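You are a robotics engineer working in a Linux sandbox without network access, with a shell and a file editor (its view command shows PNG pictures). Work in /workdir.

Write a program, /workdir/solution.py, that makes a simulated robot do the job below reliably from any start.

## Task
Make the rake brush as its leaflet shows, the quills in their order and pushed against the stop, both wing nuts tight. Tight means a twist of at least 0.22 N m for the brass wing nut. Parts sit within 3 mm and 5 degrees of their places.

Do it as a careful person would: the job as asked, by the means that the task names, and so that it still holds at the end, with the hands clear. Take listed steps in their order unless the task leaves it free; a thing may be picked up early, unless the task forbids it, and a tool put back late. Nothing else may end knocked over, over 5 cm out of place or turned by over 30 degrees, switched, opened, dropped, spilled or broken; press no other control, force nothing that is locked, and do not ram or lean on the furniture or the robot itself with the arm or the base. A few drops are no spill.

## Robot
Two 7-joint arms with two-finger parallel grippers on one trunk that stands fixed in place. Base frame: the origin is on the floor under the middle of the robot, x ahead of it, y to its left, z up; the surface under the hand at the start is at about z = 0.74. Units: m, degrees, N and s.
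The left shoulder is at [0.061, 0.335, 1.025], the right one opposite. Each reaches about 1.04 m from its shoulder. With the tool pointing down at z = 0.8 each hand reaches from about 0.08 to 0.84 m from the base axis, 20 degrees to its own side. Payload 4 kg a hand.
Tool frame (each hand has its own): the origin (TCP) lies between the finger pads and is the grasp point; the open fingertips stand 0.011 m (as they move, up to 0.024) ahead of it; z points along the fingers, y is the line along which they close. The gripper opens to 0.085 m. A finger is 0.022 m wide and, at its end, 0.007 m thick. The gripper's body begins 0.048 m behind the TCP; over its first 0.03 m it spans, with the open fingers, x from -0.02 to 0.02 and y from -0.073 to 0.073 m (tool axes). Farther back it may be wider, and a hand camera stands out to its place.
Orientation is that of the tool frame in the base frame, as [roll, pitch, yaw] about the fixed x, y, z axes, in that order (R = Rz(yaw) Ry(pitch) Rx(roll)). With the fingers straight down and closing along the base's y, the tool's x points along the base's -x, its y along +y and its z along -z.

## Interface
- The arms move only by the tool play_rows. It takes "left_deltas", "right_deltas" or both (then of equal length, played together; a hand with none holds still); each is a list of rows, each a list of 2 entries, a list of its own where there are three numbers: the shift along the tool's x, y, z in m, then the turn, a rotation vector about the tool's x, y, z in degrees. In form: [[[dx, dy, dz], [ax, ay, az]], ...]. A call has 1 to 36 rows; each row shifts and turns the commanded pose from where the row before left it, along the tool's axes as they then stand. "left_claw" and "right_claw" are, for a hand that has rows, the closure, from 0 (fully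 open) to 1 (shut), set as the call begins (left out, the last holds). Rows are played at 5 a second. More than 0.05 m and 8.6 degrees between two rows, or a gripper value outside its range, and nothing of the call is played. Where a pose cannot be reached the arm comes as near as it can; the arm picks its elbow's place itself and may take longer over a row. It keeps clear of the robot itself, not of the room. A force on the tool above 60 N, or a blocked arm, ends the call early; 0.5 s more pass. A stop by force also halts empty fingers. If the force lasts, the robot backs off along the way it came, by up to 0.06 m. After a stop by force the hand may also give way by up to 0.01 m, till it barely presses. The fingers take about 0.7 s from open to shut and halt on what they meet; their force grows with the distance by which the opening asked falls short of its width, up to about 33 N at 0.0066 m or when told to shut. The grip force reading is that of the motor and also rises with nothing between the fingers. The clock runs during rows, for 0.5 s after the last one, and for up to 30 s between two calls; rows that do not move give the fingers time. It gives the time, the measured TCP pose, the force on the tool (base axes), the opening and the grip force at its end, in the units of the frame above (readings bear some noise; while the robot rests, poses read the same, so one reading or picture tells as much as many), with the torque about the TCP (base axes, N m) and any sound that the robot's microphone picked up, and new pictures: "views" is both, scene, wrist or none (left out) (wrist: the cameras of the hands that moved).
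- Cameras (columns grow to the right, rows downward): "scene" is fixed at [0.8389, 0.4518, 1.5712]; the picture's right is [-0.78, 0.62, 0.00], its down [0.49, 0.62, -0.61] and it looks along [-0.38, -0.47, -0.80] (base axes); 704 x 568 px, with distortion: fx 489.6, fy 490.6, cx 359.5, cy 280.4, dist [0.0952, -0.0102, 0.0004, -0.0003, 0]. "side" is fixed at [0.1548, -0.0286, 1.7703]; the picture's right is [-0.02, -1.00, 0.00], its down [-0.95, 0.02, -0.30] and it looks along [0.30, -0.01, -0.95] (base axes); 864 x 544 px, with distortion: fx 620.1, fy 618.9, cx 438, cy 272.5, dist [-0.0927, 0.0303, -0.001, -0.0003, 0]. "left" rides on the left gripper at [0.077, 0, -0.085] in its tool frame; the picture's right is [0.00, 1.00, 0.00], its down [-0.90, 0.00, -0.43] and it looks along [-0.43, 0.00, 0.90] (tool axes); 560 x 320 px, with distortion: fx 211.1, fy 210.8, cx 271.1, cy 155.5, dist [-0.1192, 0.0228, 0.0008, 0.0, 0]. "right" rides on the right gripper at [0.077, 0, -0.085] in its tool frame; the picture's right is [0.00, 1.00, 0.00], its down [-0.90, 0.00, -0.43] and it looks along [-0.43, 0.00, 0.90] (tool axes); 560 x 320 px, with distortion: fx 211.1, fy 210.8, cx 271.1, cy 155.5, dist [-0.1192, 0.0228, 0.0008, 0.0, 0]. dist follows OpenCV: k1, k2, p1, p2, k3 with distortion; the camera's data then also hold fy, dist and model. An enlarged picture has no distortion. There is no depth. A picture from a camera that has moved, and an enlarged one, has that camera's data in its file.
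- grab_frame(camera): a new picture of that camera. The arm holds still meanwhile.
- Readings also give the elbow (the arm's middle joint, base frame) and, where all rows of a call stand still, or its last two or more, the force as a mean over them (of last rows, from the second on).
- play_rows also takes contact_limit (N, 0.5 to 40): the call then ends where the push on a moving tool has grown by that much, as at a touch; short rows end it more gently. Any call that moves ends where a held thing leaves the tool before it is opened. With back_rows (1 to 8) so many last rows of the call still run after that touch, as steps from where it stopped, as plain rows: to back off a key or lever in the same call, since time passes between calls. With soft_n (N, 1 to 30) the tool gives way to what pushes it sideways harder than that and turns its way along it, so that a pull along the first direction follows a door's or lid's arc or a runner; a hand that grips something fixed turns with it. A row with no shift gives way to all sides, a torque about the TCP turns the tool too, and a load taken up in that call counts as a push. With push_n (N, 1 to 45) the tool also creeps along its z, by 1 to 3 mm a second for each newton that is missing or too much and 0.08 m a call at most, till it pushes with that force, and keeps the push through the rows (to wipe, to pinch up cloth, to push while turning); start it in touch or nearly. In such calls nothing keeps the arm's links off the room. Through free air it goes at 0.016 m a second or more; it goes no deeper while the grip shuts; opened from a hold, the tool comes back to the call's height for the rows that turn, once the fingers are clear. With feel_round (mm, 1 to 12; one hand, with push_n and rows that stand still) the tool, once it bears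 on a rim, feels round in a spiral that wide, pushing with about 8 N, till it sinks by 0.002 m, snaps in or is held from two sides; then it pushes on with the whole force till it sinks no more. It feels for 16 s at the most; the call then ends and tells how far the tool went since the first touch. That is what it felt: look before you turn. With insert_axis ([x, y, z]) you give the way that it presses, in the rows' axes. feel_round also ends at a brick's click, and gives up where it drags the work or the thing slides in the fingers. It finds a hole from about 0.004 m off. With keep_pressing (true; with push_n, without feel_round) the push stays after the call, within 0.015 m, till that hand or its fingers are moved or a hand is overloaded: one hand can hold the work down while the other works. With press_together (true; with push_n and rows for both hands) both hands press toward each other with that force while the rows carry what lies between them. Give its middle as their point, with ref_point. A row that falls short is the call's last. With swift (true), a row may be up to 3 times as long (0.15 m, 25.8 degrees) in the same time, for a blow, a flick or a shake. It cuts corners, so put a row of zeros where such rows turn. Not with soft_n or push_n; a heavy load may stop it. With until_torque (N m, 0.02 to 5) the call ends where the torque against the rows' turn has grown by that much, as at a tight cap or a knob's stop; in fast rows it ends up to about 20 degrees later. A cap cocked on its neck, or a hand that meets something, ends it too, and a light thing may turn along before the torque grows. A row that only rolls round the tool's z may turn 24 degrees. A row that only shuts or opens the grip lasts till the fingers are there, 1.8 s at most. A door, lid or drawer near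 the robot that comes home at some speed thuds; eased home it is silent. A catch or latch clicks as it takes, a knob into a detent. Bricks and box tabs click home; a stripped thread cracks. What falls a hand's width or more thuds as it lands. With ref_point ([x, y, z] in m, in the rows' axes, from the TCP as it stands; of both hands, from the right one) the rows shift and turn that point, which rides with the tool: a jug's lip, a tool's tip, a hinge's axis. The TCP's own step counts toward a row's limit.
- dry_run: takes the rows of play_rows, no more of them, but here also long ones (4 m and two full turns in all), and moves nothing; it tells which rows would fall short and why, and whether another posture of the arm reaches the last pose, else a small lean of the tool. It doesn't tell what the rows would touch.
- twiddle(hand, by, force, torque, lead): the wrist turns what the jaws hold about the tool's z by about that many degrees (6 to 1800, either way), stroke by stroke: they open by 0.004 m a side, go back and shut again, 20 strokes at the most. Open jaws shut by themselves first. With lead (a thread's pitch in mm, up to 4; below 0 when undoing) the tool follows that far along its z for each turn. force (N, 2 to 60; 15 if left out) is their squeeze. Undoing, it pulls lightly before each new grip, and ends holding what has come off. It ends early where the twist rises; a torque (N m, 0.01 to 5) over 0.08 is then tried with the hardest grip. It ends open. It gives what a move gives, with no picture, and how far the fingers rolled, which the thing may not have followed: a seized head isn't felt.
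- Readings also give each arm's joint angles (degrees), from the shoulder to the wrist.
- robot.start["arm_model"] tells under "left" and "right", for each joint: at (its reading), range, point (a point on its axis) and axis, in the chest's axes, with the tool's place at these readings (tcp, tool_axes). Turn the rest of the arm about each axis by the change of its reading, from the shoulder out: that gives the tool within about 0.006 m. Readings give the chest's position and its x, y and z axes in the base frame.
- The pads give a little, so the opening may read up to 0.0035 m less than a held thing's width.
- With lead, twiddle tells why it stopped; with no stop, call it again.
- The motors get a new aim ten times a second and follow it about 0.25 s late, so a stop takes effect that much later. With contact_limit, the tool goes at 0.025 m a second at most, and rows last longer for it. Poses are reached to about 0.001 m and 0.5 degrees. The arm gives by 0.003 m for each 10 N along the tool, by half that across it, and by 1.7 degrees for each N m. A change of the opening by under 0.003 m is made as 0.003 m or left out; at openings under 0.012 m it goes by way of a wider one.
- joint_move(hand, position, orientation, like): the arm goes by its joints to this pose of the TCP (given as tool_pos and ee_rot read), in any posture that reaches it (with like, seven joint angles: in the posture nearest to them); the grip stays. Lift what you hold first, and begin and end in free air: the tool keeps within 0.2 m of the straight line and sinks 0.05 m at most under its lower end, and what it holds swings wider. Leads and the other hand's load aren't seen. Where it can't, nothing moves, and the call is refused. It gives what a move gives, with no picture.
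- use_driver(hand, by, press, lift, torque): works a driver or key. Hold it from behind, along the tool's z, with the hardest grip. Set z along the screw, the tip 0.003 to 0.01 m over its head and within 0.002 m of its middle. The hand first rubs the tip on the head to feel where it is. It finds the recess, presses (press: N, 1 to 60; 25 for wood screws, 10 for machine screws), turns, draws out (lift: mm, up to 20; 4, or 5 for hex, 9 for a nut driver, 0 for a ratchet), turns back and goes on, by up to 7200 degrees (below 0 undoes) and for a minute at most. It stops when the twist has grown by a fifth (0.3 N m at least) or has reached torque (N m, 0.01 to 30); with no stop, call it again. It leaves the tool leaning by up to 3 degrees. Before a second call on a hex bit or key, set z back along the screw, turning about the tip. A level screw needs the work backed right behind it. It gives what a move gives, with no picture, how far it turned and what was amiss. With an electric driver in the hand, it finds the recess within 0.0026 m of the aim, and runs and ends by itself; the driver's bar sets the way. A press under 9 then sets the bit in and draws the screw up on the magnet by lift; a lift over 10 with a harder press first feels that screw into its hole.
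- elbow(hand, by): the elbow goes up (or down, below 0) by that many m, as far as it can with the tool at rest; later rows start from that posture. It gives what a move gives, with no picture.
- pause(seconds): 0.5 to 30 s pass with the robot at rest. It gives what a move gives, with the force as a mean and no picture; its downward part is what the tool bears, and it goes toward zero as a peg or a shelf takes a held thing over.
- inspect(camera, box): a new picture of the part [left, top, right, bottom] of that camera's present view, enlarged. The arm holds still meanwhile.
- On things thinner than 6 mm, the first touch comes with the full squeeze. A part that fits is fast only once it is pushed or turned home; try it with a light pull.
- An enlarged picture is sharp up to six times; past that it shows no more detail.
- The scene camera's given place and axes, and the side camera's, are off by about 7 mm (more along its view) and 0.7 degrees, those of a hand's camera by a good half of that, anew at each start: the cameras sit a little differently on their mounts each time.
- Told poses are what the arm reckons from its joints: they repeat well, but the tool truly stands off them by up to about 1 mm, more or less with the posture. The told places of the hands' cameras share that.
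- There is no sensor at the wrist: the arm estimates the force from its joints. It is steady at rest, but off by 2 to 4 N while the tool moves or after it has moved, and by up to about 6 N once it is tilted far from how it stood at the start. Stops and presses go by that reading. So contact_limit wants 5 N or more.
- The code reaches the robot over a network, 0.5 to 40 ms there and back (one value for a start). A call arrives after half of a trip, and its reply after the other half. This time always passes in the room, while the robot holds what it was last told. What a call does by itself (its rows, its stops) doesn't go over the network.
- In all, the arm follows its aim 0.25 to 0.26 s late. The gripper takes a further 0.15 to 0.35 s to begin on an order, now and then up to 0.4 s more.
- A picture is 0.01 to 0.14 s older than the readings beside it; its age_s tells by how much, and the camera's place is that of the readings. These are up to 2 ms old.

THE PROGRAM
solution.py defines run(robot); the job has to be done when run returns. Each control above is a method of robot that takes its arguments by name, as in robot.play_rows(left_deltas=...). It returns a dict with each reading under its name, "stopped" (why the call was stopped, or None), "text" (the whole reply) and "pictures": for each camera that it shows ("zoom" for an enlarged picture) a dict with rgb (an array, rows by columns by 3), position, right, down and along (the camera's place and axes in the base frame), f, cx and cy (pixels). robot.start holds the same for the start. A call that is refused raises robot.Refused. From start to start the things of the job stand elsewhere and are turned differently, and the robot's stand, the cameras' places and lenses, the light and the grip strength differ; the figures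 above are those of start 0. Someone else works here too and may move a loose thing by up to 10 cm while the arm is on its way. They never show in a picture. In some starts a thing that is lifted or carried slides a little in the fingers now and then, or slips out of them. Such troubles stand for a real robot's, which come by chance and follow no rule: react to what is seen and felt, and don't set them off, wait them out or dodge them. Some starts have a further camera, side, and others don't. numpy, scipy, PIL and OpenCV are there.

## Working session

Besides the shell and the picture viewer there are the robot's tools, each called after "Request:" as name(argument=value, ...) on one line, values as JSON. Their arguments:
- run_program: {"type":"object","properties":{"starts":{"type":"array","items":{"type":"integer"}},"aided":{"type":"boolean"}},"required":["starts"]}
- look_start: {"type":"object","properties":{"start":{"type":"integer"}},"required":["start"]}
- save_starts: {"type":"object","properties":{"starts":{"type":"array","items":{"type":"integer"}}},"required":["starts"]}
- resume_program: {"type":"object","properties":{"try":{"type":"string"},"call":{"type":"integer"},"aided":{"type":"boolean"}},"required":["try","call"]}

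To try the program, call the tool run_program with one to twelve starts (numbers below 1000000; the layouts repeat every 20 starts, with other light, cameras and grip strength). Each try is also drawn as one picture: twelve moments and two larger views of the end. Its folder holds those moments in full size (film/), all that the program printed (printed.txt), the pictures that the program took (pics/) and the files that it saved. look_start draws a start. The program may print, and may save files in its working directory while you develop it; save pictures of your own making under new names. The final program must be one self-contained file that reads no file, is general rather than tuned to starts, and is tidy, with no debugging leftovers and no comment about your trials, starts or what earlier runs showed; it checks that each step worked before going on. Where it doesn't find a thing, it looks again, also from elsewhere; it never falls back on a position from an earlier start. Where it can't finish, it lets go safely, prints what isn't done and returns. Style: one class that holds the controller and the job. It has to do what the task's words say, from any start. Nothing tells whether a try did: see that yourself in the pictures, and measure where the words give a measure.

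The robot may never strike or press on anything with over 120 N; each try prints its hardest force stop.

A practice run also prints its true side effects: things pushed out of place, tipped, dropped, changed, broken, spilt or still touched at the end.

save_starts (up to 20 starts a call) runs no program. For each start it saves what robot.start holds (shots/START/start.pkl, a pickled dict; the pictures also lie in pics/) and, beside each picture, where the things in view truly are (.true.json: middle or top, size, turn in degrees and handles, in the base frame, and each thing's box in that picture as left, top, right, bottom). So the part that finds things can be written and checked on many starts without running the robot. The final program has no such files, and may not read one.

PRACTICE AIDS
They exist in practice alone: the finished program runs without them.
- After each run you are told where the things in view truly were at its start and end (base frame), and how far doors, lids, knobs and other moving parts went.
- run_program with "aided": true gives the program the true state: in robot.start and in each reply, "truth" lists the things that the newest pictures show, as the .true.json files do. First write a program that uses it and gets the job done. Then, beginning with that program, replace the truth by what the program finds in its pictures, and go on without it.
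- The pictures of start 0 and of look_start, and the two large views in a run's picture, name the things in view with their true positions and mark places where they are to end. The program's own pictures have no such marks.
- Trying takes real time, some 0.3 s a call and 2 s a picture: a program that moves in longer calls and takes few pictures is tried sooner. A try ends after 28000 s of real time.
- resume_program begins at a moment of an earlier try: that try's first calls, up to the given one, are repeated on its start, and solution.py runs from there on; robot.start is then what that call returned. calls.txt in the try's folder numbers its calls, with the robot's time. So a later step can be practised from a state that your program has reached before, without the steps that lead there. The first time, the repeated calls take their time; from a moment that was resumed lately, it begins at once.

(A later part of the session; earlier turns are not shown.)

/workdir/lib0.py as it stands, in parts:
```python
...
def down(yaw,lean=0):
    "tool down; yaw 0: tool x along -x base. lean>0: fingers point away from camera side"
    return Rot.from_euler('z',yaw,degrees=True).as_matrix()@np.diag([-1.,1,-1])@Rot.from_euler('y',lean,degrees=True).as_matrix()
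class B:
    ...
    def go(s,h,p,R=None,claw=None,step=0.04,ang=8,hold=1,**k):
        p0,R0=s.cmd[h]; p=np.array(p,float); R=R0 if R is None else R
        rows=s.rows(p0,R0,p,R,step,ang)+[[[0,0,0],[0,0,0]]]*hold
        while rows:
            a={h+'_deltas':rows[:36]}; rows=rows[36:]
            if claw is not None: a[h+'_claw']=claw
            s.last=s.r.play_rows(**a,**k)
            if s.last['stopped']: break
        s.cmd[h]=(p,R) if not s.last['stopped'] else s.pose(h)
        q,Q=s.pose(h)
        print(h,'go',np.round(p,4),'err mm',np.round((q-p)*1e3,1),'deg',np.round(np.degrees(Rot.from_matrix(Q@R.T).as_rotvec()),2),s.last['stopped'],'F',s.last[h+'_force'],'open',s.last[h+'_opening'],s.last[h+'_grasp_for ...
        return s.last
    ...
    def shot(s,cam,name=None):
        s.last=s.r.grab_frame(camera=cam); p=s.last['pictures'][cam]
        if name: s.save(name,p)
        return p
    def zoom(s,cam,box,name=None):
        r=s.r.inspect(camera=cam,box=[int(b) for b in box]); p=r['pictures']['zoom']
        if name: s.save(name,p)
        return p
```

View /workdir/runs/002_start0/leaf.png

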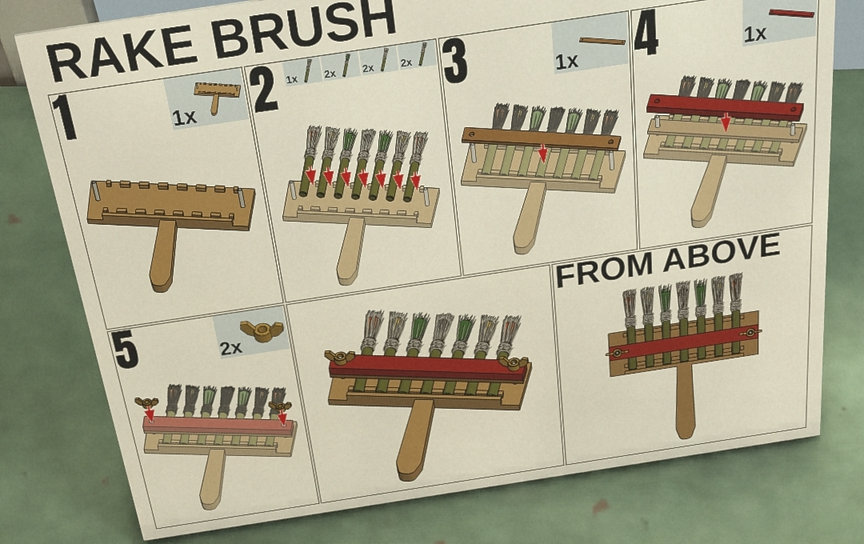

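View /workdir/runs/002_start0/leafl.png

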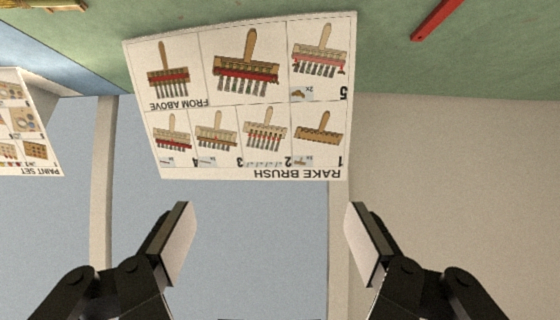

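View /workdir/runs/002_start0/pad_r.png

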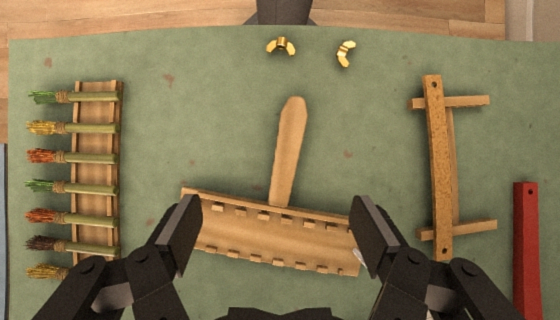

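View /workdir/runs/002_start0/pad.png

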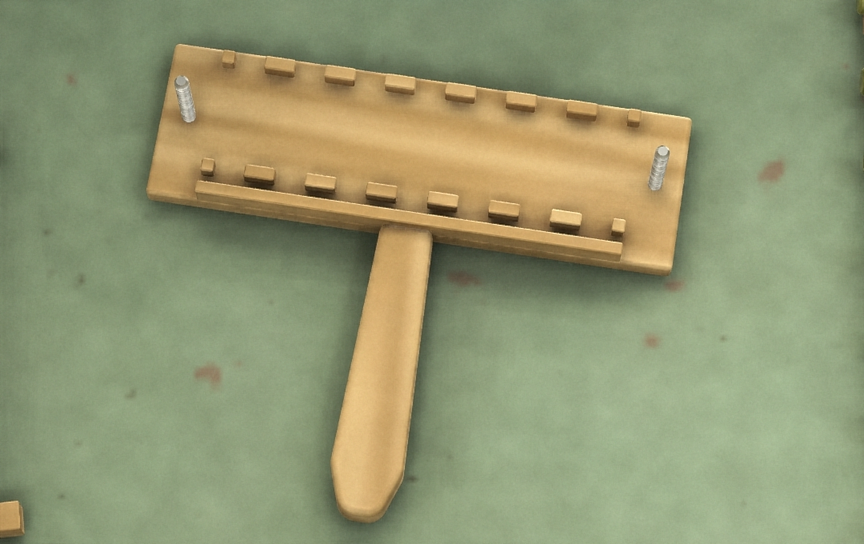

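View /workdir/runs/002_start0/film.png

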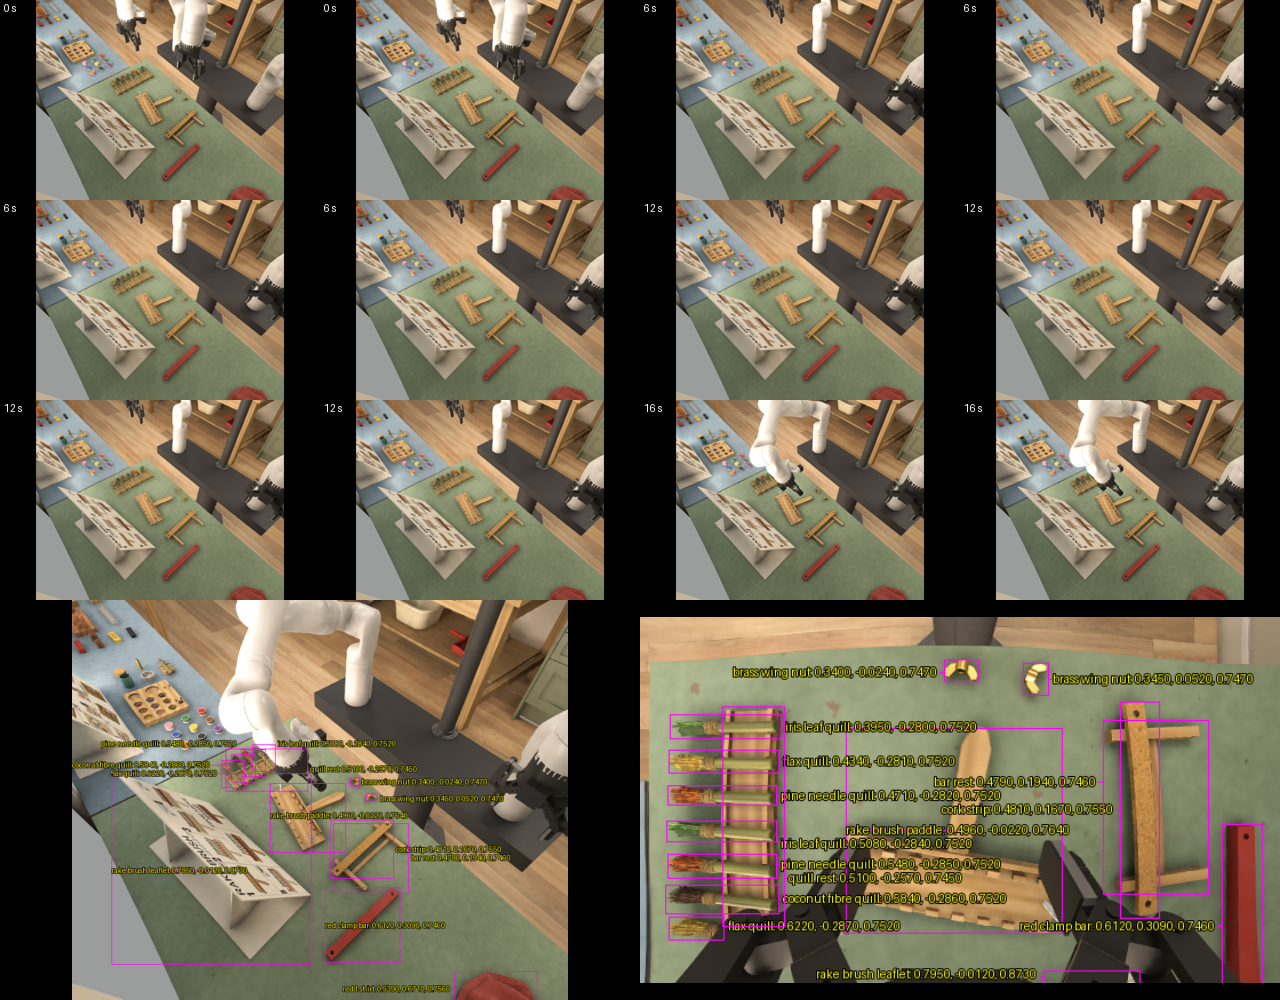

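```bash
cd /workdir; cat >> lib0.py <<'E'
    def campose(s,h,target,dist,yaw,lean):
        "tool pose so that the camera's axis goes through target"
        R=down(yaw,lean); al=R@np.array([-0.43,0,0.903]); c=np.array(target)-al*dist
        return c-R@np.array([0.077,0,-0.085]),R
    def zat(s,cam,pt,mag,name):
        p=s.shot(cam); u=proj(p,np.array(pt)); H,W=p['rgb'].shape[:2]; w,h=W/mag/2,H/mag/2
        u=np.clip(u,[w,h],[W-w,H-h])
        return s.zoom(cam,np.round([u[0]-w,u[1]-h,u[0]+w,u[1]+h]),name)
def proj(p,X):
    d=np.asarray(X,float)-p['position']; z=d@p['along']; x=d@p['right']/z; y=d@p['down']/z
    if 'dist' in p:
        k1,k2,p1,p2,k3=p['dist']; r=x*x+y*y; f=1+k1*r+k2*r*r+k3*r**3
        x,y=x*f+2*p1*x*y+p2*(r+2*x*x),y*f+p1*(r+2*y*y)+2*p2*x*y
    return np.stack([p['f']*x+p['cx'],p.get('fy',p['f'])*y+p['cy']],-1)
E
sed -i "s/s.last=s.r.grab_frame(camera=cam); p=s.last\['pictures'\]\[cam\]/p=s.r.grab_frame(camera=cam)['pictures'][cam]/" lib0.py
cp lib0.py solution.py; cat >> solution.py <<'E'
def run(robot):
    b=B(robot)
    b.go('left',[0.35,0.40,1.05],down(0))
    b.go('right',[0.35,-0.40,1.05],down(0))
    b.zoom('side',[380,70,524,160],'leaf1')
    b.zoom('side',[355,0,435,90],'leaf2')
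    # leaflet close
    b.go('right',[0.64,-0.09,0.93],down(0,-35))
    b.shot('right','l0')
    b.zat('right',[0.75,-0.04,0.815],3,'l1')
    b.zat('right',[0.765,-0.15,0.82],3,'l2')
    b.go('right',[0.45,-0.1,0.95],down(0,0))
    for name,t,d,yaw,lean,mag in [('nutA_top',[0.34,-0.024,0.747],0.16,0,25,6),('nutA_obl',[0.34,-0.024,0.747],0.16,0,60,6),('nutA_obl2',[0.34,-0.024,0.747],0.16,0,-20,6),
        ('nutB_top',[0.345,0.052,0.747],0.16,0,25,6),('nutB_obl',[0.345,0.052,0.747],0.16,90,-20,6),
        ('pad_top',[0.545,-0.03,0.76],0.22,-10,25,2.2),('pad_obl',[0.545,-0.03,0.76],0.22,-10,-15,2.2),('pad_obl2',[0.545,-0.03,0.76],0.24,80,-15,3),
        ('quill_top',[0.51,-0.28,0.752],0.22,0,25,2.5),('quill_top2',[0.434,-0.28,0.752],0.16,0,25,3),('quill_obl',[0.434,-0.28,0.752],0.18,0,-20,3),('quill_obl2',[0.434,-0.25,0.752],0.18,-90,-20,3)]:
        p,R=b.campose('right',t,d,yaw,lean)
        if p[2]<0.81: p,R=b.campose('right',t,d+0.05,yaw,lean)
        b.go('right',p,R,hold=2)
        b.zat('right',t,mag,name)
E
```

```text
(no output)
```

Request:
run_program(starts=[0])

```text
start 0: the program ran to its end; ended at 44 s after 47 calls; force stops 0; side effects: none; picture: runs/003_start0/film.png
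truly, at the start (base frame, m): rake brush paddle middle [0.496, -0.022, 0.764], turned -100.0 degrees; pine needle quill middle [0.471, -0.282, 0.752], turned -2.0 degrees; flax quill middle [0.622, -0.287, 0.752], turned -2.0 degrees; iris leaf quill middle [0.395, -0.28, 0.752], turned -2.0 degrees; coconut fibre quill middle [0.584, -0.286, 0.752], turned -2.0 degrees; iris leaf quill middle [0.508, -0.284, 0.752], turned -2.0 degrees; flax quill middle [0.434, -0.281, 0.752], turned 178.0 degrees; pine needle quill middle [0.548, -0.285, 0.752], turned 178.0 degrees; cork strip middle [0.481, 0.167, 0.755], turned 5.0 degrees; red clamp bar middle [0.612, 0.309, 0.746], turned -177.0 degrees; brass wing nut middle [0.345, 0.052, 0.747], turned 160.0 degrees; brass wing nut middle [0.34, -0.024, 0.747], turned 81.0 degrees; quill rest middle [0.51, -0.257, 0.745], turned -92.0 degrees; bar rest middle [0.479, 0.194, 0.746], turned -85.0 degrees; purple paint pan middle [0.557, -0.498, 0.748], turned -90.0 degrees; black paint pan middle [0.619, -0.498, 0.748], turned -90.0 degrees
truly, at the end (base frame, m): rake brush paddle middle [0.496, -0.022, 0.764], turned -100.0 degrees; pine needle quill middle [0.471, -0.282, 0.752], turned -2.0 degrees; flax quill middle [0.622, -0.287, 0.752], turned -2.0 degrees; iris leaf quill middle [0.395, -0.28, 0.752], turned -2.0 degrees; coconut fibre quill middle [0.584, -0.286, 0.752], turned -2.0 degrees; iris leaf quill middle [0.508, -0.284, 0.752], turned -2.0 degrees; flax quill middle [0.434, -0.281, 0.752], turned 178.0 degrees; pine needle quill middle [0.548, -0.285, 0.752], turned 178.0 degrees; cork strip middle [0.481, 0.167, 0.755], turned 5.0 degrees; red clamp bar middle [0.612, 0.309, 0.746], turned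 -177.0 degrees; brass wing nut middle [0.345, 0.052, 0.747], turned 160.0 degrees; brass wing nut middle [0.34, -0.024, 0.747], turned 81.0 degrees; quill rest middle [0.51, -0.257, 0.745], turned -92.0 degrees; purple paint pan middle [0.557, -0.498, 0.748], turned -90.0 degrees; black paint pan middle [0.619, -0.498, 0.748], turned -90.0 degrees; brown paint pan middle [0.557, -0.558, 0.748], turned -90.0 degrees
left go [0.35 0.4  1.05] err mm [ 0.4 -0.1  0.6] deg [0.  0.  0.1] None F [-0.4, -0.1, 1.8] open 0.0853 0.1 t 3.7
right go [ 0.35 -0.4   1.05] err mm [-0.4  0.   0.3] deg [ 0.  -0.1  0. ] None F [-0.8, 0.8, 0.1] open 0.0853 0.1 t 5.7
right go [ 0.64 -0.09  0.93] err mm [ 0.1 -0.4 -0.1] deg [ 0.   0.1 -0.3] None F [0.3, -1.4, -0.3] open 0.0853 0.0 t 8.9
right go [ 0.45 -0.1   0.95] err mm [-0.2 -1.2  0. ] deg [-0.  -0.2 -0.1] None F [-1.2, 0.4, 0.5] open 0.0853 0.2 t 10.7
right go [ 0.3722 -0.024   0.8474] err mm [-0.3 -0.6  0.2] deg [-0.09  0.   -0.06] None F [-0.6, 0.6, 1.3] open 0.0853 0.1 t 12.4
right go [ 0.424  -0.024   0.8108] err mm [-0.3  0.   0.3] deg [-0.  -0.1 -0.2] None F [-0.1, 2.5, 1.3] open 0.0853 0.1 t 14.8
right go [ 0.2917 -0.024   0.8408] err mm [-0.1 -0.6 -0.1] deg [-0.   0.1  0.2] None F [-0.5, -0.5, 0.4] open 0.0853 0.0 t 18.0
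right go [0.3772 0.052  0.8474] err mm [-0.3 -0.5  0.4] deg [-0.  -0.1  0. ] None F [0.2, 1.2, 0.8] open 0.0853 0.1 t 20.3
right go [0.345  0.0037 0.8408] err mm [-0.2 -0.2  0.3] deg [-0.1  -0.19 -0.07] None F [-1.0, 0.3, 0.9] open 0.0853 0.0 t 23.8
right go [ 0.5766 -0.0356  0.8704] err mm [ 0.1 -0.7  0.3] deg [ 0.   0.  -0.1] None F [-0.9, 0.8, 0.7] open 0.0853 0.0 t 27.6
right go [ 0.4993 -0.0219  0.8652] err mm [-0.4 -0.6  0.3] deg [-0.05 -0.3  -0.2 ] None F [-0.6, -0.3, 0.6] open 0.0853 0.2 t 29.7
right go [ 0.5347 -0.0885  0.8805] err mm [-3.2  1.5 -1.6] deg [-0.1   0.02 -4.3 ] None F [-1.0, -0.1, 0.6] open 0.0853 0.1 t 33.9
right go [ 0.5421 -0.28    0.8624] err mm [-17.9   1.8  -1. ] deg [ 0.   0.1 -4.4] None F [-1.1, 0.4, -0.4] open 0.0853 0.1 t 37.0
right go [ 0.4662 -0.28    0.8524] err mm [-18.2   6.6  -1.4] deg [ 0.09  0.1  -4.44] None F [0.1, 0.5, 0.6] open 0.0853 0.1 t 38.4
right go [ 0.4071 -0.28    0.8247] err mm [-17.7  11.7  -1.5] deg [ 0.1   0.1  -4.27] None F [-0.2, -0.8, 0.2] open 0.0853 0.1 t 40.7
right go [ 0.434  -0.2231  0.8247] err mm [-13.4   9.9  -1.4] deg [-0.2   0.1  -4.73] None F [-0.4, -0.6, -0.5] open 0.0853 0.0 t 44.1
```

```bash
cd /workdir; cat > mont.py <<'E'
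import cv2,sys,numpy as np,os
def mont(out,files,cols=2,scale=1,label=True):
    ims=[cv2.imread(f) if isinstance(f,str) else f for f in files]
    ims=[cv2.resize(i,None,fx=scale,fy=scale,interpolation=cv2.INTER_CUBIC if scale>1 else cv2.INTER_AREA) for i in ims]
    H=max(i.shape[0] for i in ims);W=max(i.shape[1] for i in ims)
    rows=(len(ims)+cols-1)//cols
    M=np.zeros((rows*H,cols*W,3),np.uint8)
    for k,i in enumerate(ims):
        i=i.copy()
        if label and isinstance(files[k],str): cv2.putText(i,os.path.basename(files[k])[:-4],(4,16),0,0.55,(255,0,255),2)
        M[k//cols*H:k//cols*H+i.shape[0],k%cols*W:k%cols*W+i.shape[1]]=i
    cv2.imwrite(out,M)
if __name__=='__main__':
    mont(sys.argv[1],sys.argv[4:],int(sys.argv[2]),float(sys.argv[3]))
E
R=runs/003_start0; python3 mont.py v/a.png 2 1.3 $R/leaf1.png $R/leaf2.png $R/l1.png $R/l2.png; python3 mont.py v/b.png 3 1.1 $R/nut*.png; python3 mont.py v/c.png 2 1.6 $R/pad_*.png $R/quill*.png
```

```text
(no output)
```

View /workdir/v/a.png

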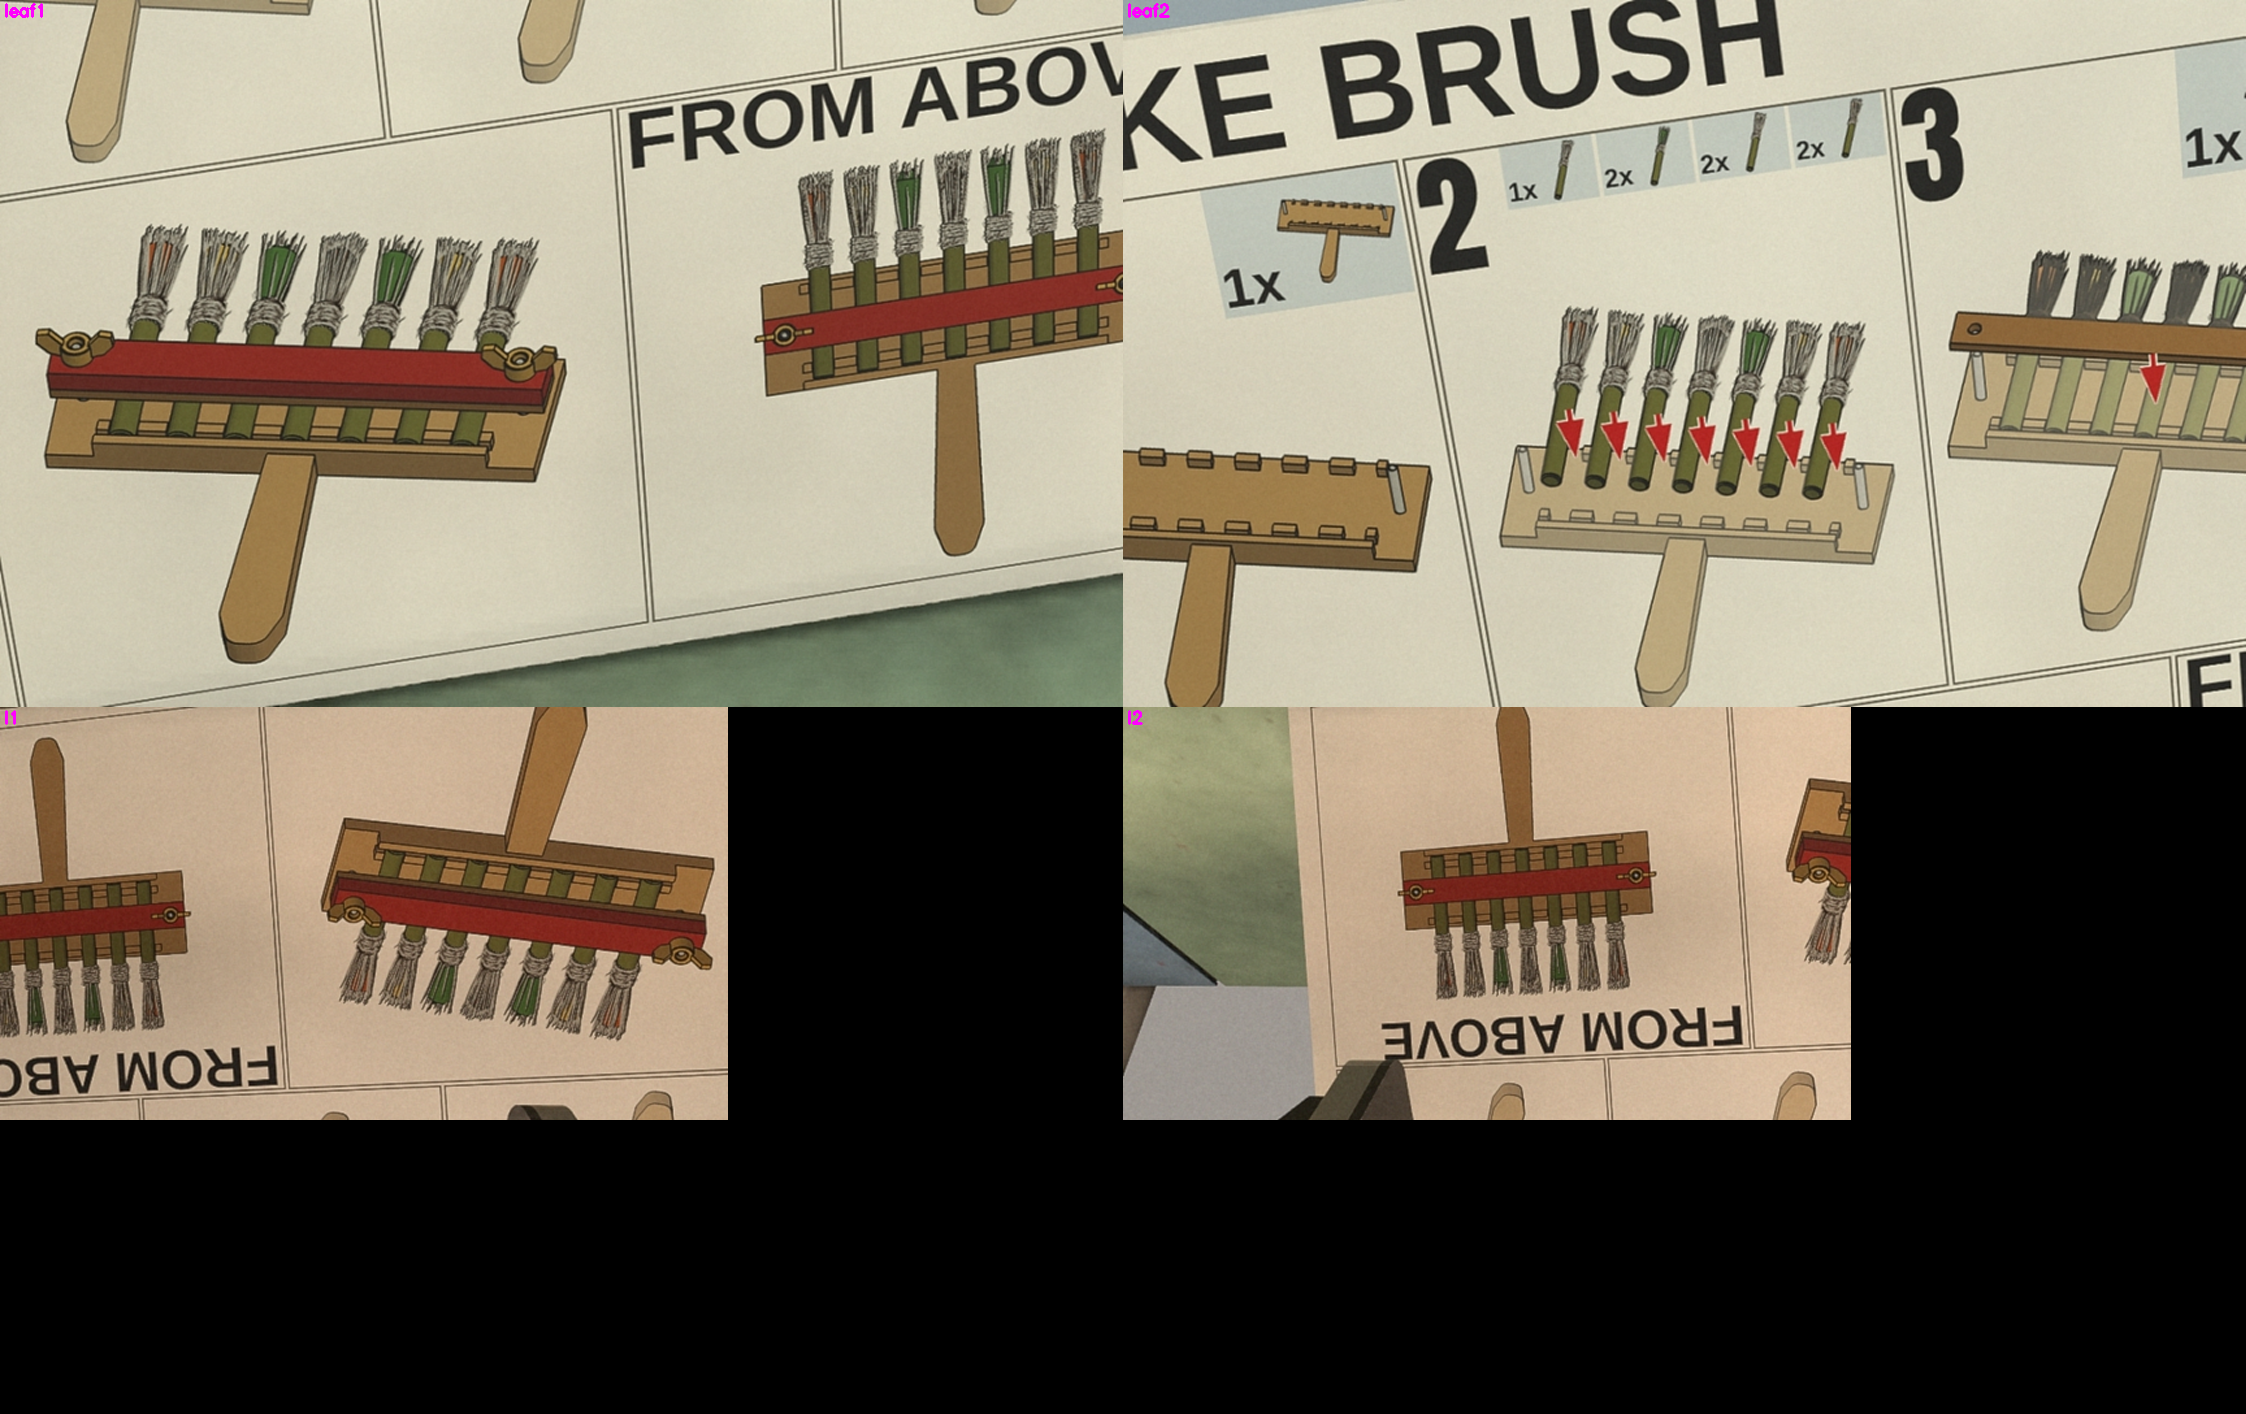

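View /workdir/v/b.png

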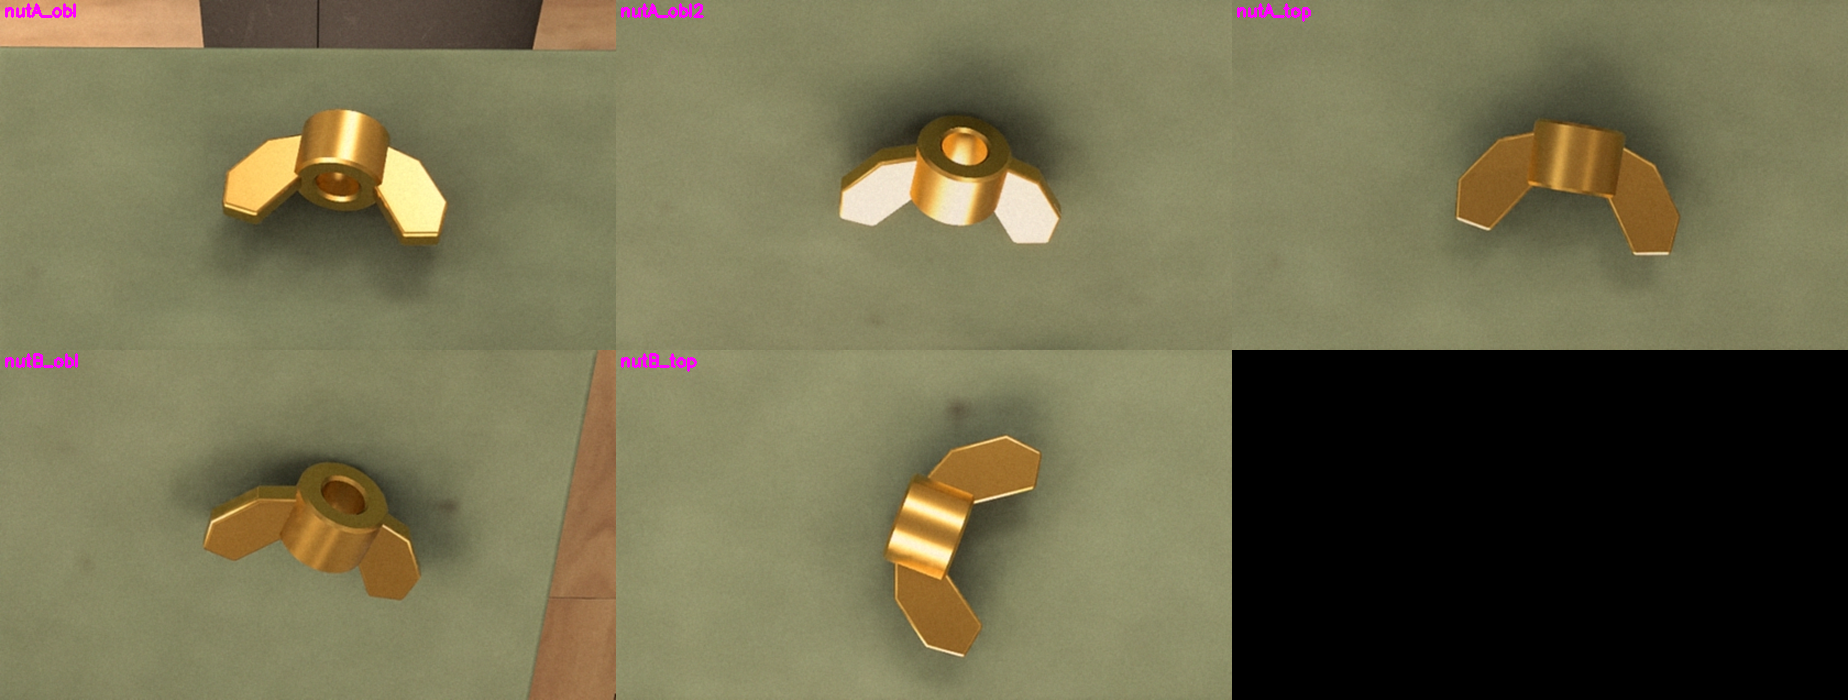

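View /workdir/v/c.png

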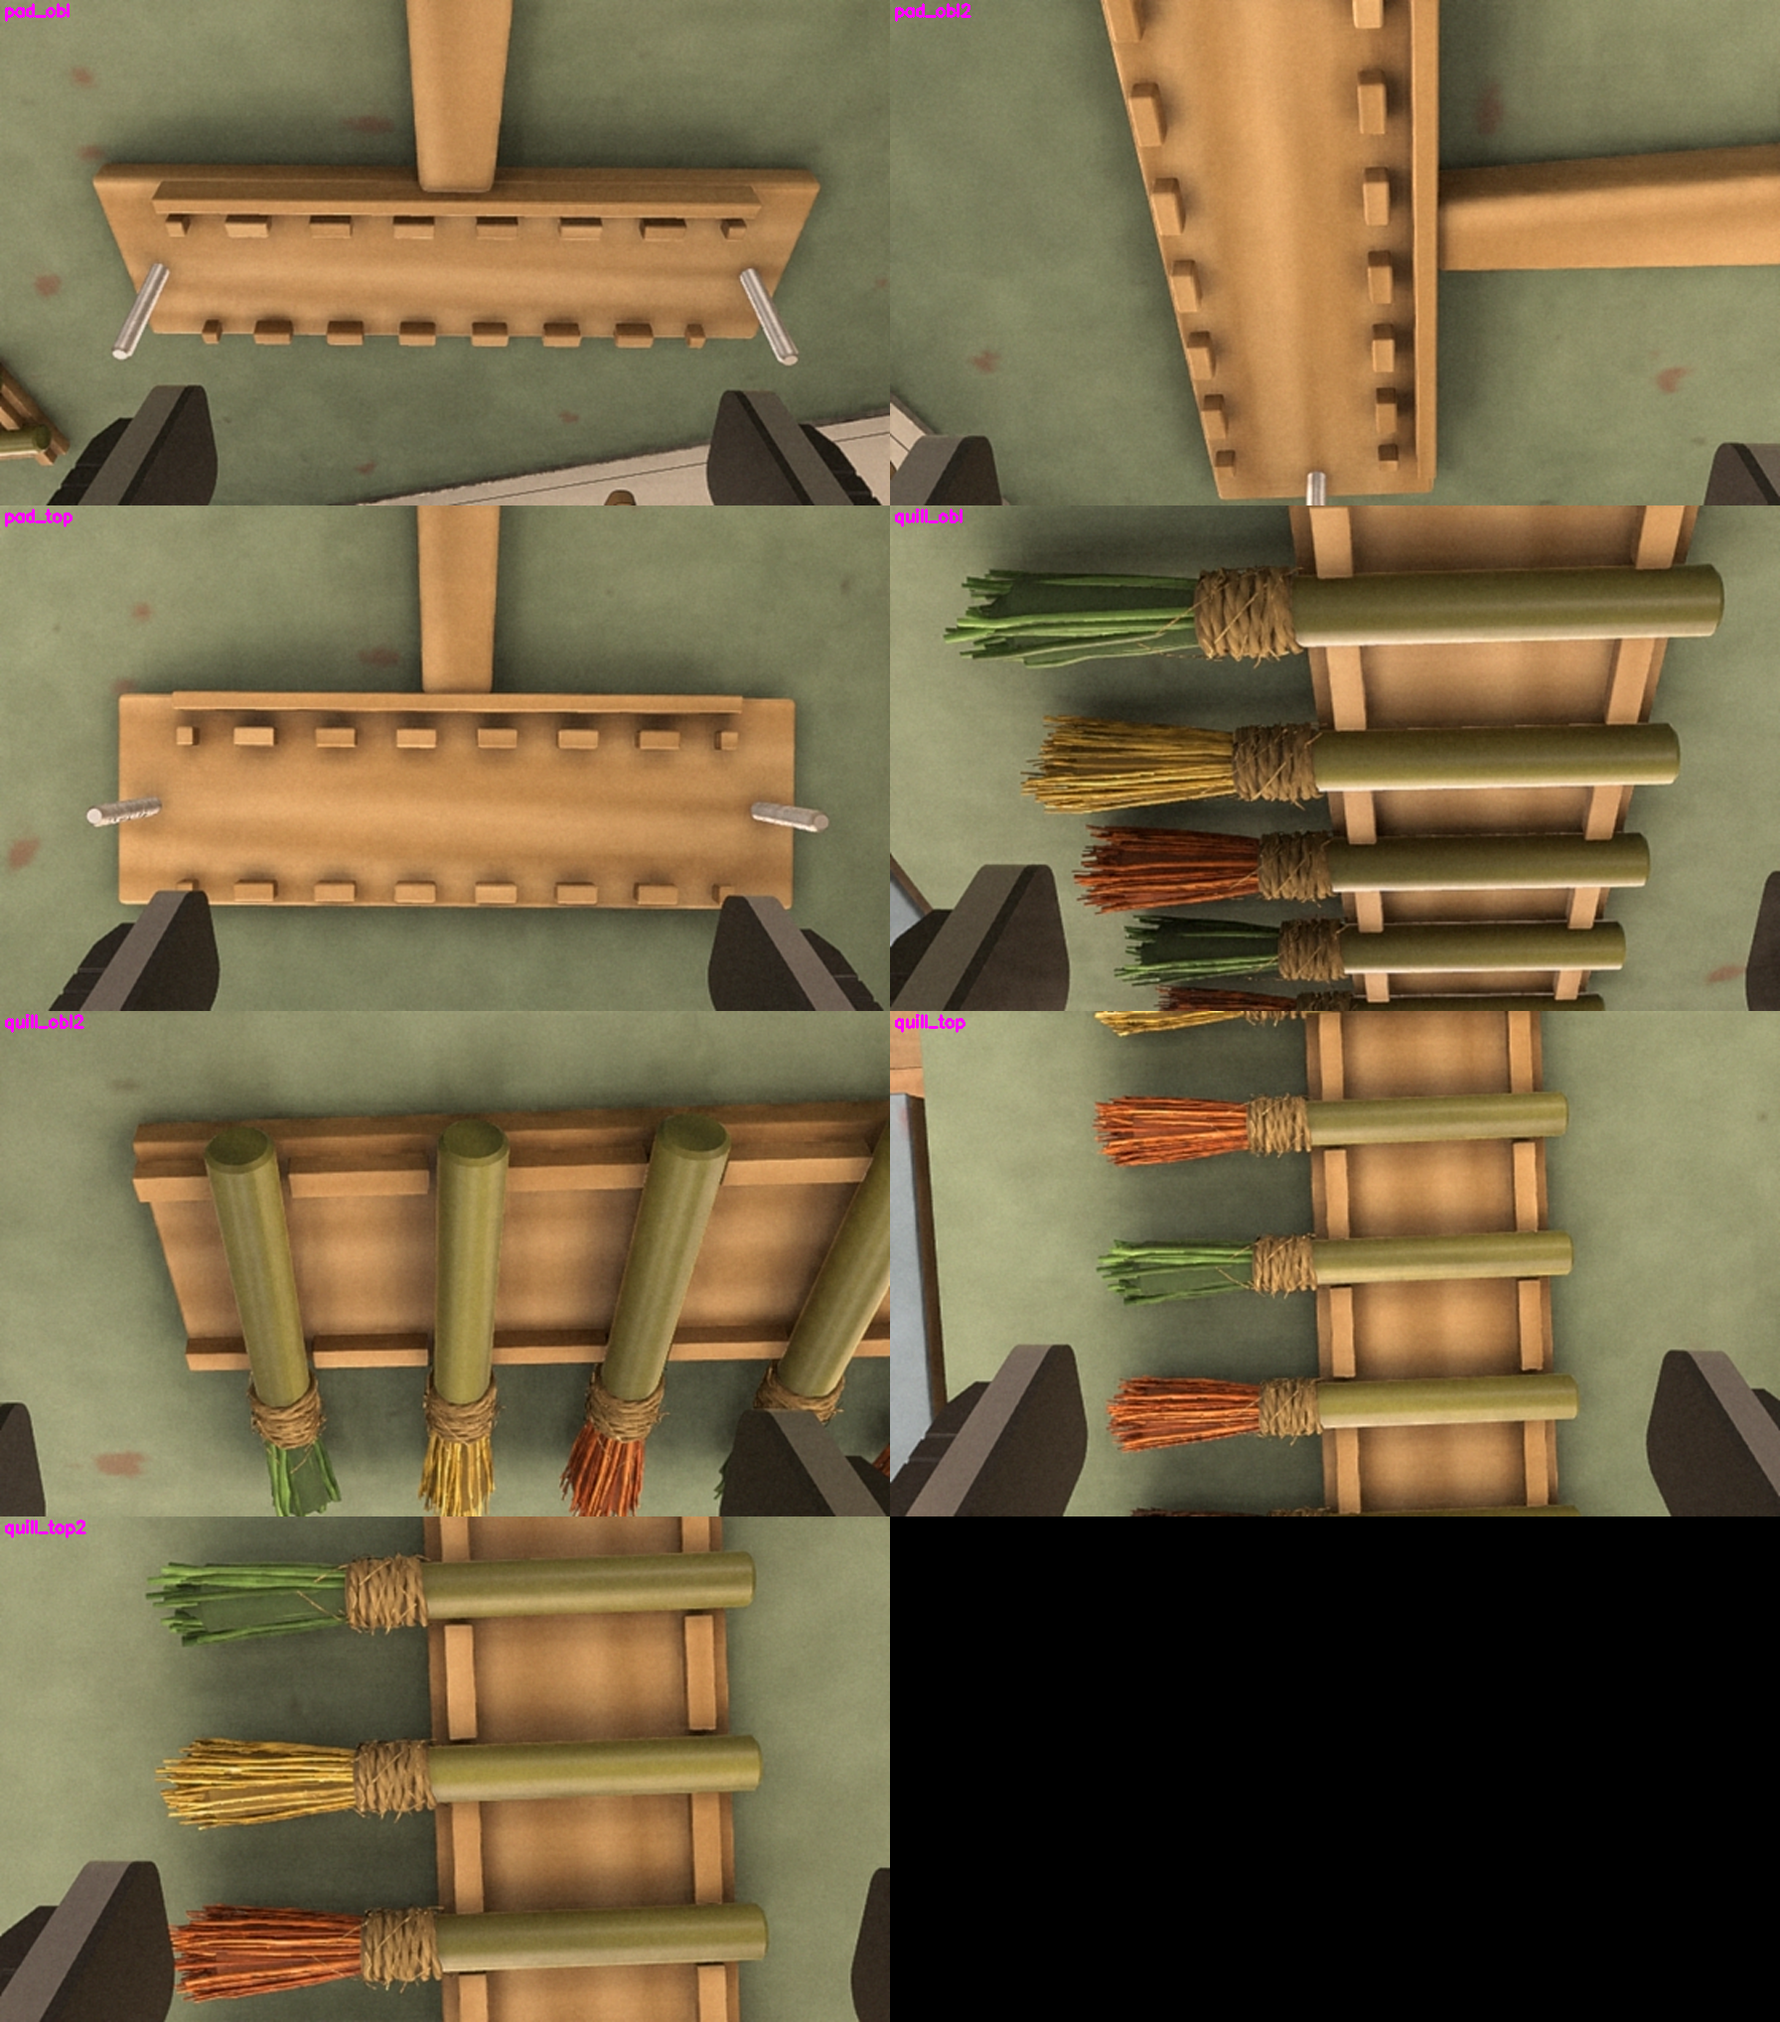

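```bash
cd /workdir; sed -i "s/p0,R0=s.cmd\[h\]; p=np.array/p0,R0=s.pose(h); p=np.array/" lib0.py; cp lib0.py solution.py; cat >> solution.py <<'E'
Z=[[0,0,0],[0,0,0]]
def run(robot):
    b=B(robot)
    b.go('left',[0.40,0.30,1.10],down(0))
    b.go('right',[0.40,-0.15,1.0],down(0))
    b.go('left',[0.40,0.15,1.12],down(-90,-65))
    for i in range(3):
        b.last=robot.play_rows(right_deltas=[Z]); print(b.last['right_tool_pos'],b.last['right_ee_rot'],b.last['clock'])
    for i in range(4):
        b.last=robot.play_rows(right_deltas=[[[0.0003,0,0],[0,0,0.1]],Z]); print(b.last['right_tool_pos'],b.last['right_ee_rot'],b.last['clock'])
    print(b.last['text'])
    b.go('right',[0.40,-0.15,1.0],down(0),hold=2)
    b.zat('left',[0.40,-0.15,1.09],1.4,'side_open')
    b.go('right',[0.40,-0.15,1.0],down(0),claw=1,hold=6)
    b.zat('left',[0.40,-0.15,1.02],4,'side_shut')
    b.go('right',[0.40,-0.15,1.0],down(-90),hold=2)
    print(b.last['right_joint angles'])
    b.zat('left',[0.40,-0.15,1.09],1.4,'front_shut')
    for c in [0.85,0.75,0.6,0.4,0]:
        b.go('right',[0.40,-0.15,1.0],down(-90),claw=c,hold=6)
        b.zat('left',[0.40,-0.15,1.02],4,'front_%d'%(c*100))
    b.go('left',[0.35,0.40,1.05],down(0))
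    b.go('right',[0.40,-0.13,0.80],down(0))
    for c in [0,0.2,0.4,0.5,0.6,0.7,0.8,0.9,1]:
        b.go('right',[0.40,-0.13,0.772],down(0),claw=c,hold=6)
        r=b.go('right',[0.40,-0.13,0.745],down(0),step=0.001,contact_limit=5)
        b.last=robot.pause(seconds=0.5)
        print('TOUCH',c,b.last['right_opening'],b.last['right_tool_pos'],b.last['right_force'],b.last['right_ft_torque'])
    print(r['text'])
    b.go('right',[0.40,-0.13,0.85],down(0))
    r=robot.dry_run(right_deltas=[[[0,0,0],[0,0,-100]],[[0,0,0],[0,0,100]],[[0,0,0],[0,0,100]],[[0,0,0],[0,0,100]],[[0,0,0],[0,0,100]],[[0,0,0],[0,0,50]]]); print(r)
    r=robot.dry_run(right_deltas=[[[0,0,0],[0,0,10]]]); print(r)
E
```

```text
(no output)
```

Request:
run_program(starts=[0])

```text
start 0: the program ran to its end; ended at 93 s after 66 calls; force stops 0; side effects: none; picture: runs/004_start0/film.png
truly, at the start (base frame, m): rake brush paddle middle [0.496, -0.022, 0.764], turned -100.0 degrees; pine needle quill middle [0.471, -0.282, 0.752], turned -2.0 degrees; flax quill middle [0.622, -0.287, 0.752], turned -2.0 degrees; iris leaf quill middle [0.395, -0.28, 0.752], turned -2.0 degrees; coconut fibre quill middle [0.584, -0.286, 0.752], turned -2.0 degrees; iris leaf quill middle [0.508, -0.284, 0.752], turned -2.0 degrees; flax quill middle [0.434, -0.281, 0.752], turned 178.0 degrees; pine needle quill middle [0.548, -0.285, 0.752], turned 178.0 degrees; cork strip middle [0.481, 0.167, 0.755], turned 5.0 degrees; red clamp bar middle [0.612, 0.309, 0.746], turned -177.0 degrees; brass wing nut middle [0.345, 0.052, 0.747], turned 160.0 degrees; brass wing nut middle [0.34, -0.024, 0.747], turned 81.0 degrees; quill rest middle [0.51, -0.257, 0.745], turned -92.0 degrees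; bar rest middle [0.479, 0.194, 0.746], turned -85.0 degrees; purple paint pan middle [0.557, -0.498, 0.748], turned -90.0 degrees; black paint pan middle [0.619, -0.498, 0.748], turned -90.0 degrees
truly, at the end (base frame, m): rake brush paddle middle [0.496, -0.022, 0.764], turned -100.0 degrees; pine needle quill middle [0.471, -0.282, 0.752], turned -2.0 degrees; flax quill middle [0.622, -0.287, 0.752], turned -2.0 degrees; iris leaf quill middle [0.395, -0.28, 0.752], turned -2.0 degrees; coconut fibre quill middle [0.584, -0.286, 0.752], turned -2.0 degrees; iris leaf quill middle [0.508, -0.284, 0.752], turned -2.0 degrees; flax quill middle [0.434, -0.281, 0.752], turned 178.0 degrees; pine needle quill middle [0.548, -0.285, 0.752], turned 178.0 degrees; cork strip middle [0.481, 0.167, 0.755], turned 5.0 degrees; red clamp bar middle [0.612, 0.309, 0.746], turned -177.0 degrees; brass wing nut middle [0.345, 0.052, 0.747], turned 160.0 degrees; brass wing nut middle [0.34, -0.024, 0.747], turned 81.0 degrees; quill rest middle [0.51, -0.257, 0.745], turned -92.0 degrees; bar rest middle [0.479, 0.194, 0.746], turned -85.0 degrees; rake brush leaflet middle [0.795, -0.012, 0.873], turned -81.0 degrees; purple paint pan middle [0.557, -0.498, 0.748], turned -90.0 degrees
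m [ 0.  -0.1 19.1] deg [-0.  0. -0.] stopped in row 10 (right hand): the force on the tool changed by as much as was asked; the commanded pose now lies on the row's line, as far along as the tool got F [-0.5, 0.2, 0.8] open 0.0168 0.0 t 79.8
TOUCH 0.8 0.0168 [0.4001, -0.1301, 0.7642] [-0.6, 0.3, 0.4] [0.04, 0.06, 0.16]
right go [ 0.4   -0.13   0.772] err mm [-0.1 -0.1 -0.3] deg [-0.  0. -0.] None F [-1.2, -0.1, -1.0] open 0.008 0.0 t 82.7
right go [ 0.4   -0.13   0.745] err mm [-0.2  0.3 19.3] deg [-0.  0. -0.] stopped in row 11 (right hand): the force on the tool changed by as much as was asked; the commanded pose now lies on the row's line, as far along as the tool got F [-0.9, 0.1, 0.5] open 0.008 0.0 t 85.4
TOUCH 0.9 0.008 [0.3998, -0.1298, 0.7643] [-1.0, 0.1, 0.1] [0.14, 0.14, 0.11]
right go [ 0.4   -0.13   0.772] err mm [-0.4  0.1 -0.5] deg [-0.  0. -0.] None F [-0.8, -0.6, -0.2] open 0.0 25.9 t 88.4
right go [ 0.4   -0.13   0.745] err mm [-0.4 -0.1 18.8] deg [-0.  0. -0.] stopped in row 11 (right hand): the force on the tool changed by as much as was asked; the commanded pose now lies on the row's line, as far along as the tool got F [-0.1, -0.4, 2.0] open 0.0 25.5 t 91.0
TOUCH 1 0.0 [0.3996, -0.1302, 0.7638] [0.1, -0.4, 1.7] [0.1, 0.43, 0.08]
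clock: 91.0
left_tool_pos: [0.3502, 0.3999, 1.0514]
left_ee_rot: [179.7, 0.2, 180.0]
left_force: [-0.2, 0.7, 0.0]
left_ft_torque: [-0.22, 0.15, 0.0]
left_opening: 0.0853
left_grasp_force: 0.1
left_joint angles: [-70.0, 50.7, -118.7, 105.1, 44.2, 101.3, 129.8]
left_elbow: [0.1559, 0.638, 1.295]
right_tool_pos: [0.3996, -0.1301, 0.7638]
right_ee_rot: [-180.0, 0.0, 180.0]
right_force: [-0.1, -0.4, 2.0]
right_ft_torque: [0.09, 0.38, 0.08]
right_opening: 0.0
right_grasp_force: 25.5
right_joint angles: [0.8, 47.7, -44.2, 115.3, 53.6, 40.0, 99.9]
right_elbow: [0.3679, -0.333, 1.3111]
right joints allow a turn about the tool's z of: [360.0, -90.0]
chest position: [-0.0001, 0.0001, 1.0248]
chest axes: [[1.0, 0.0, 0.0], [0.0, 1.0, 0.0], [0.0, 0.0, 1.0]]
stopped in row 11 (right hand): the force on the tool changed by as much as was asked; the commanded pose now lies on the row's line, as far along as the tool got
right go [ 0.4  -0.13  0.85] err mm [ 0.1  0.1 -0.1] deg [-0.  -0.1 -0. ] None F [-1.1, 0.2, -0.1] open 0.0 25.6 t 93.3
{'stopped': None, 'text': 'every row is in reach', 'every row is in reach': '', 'pictures': {}}
{'stopped': None, 'text': 'every row is in reach', 'every row is in reach': '', 'pictures': {}}
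```

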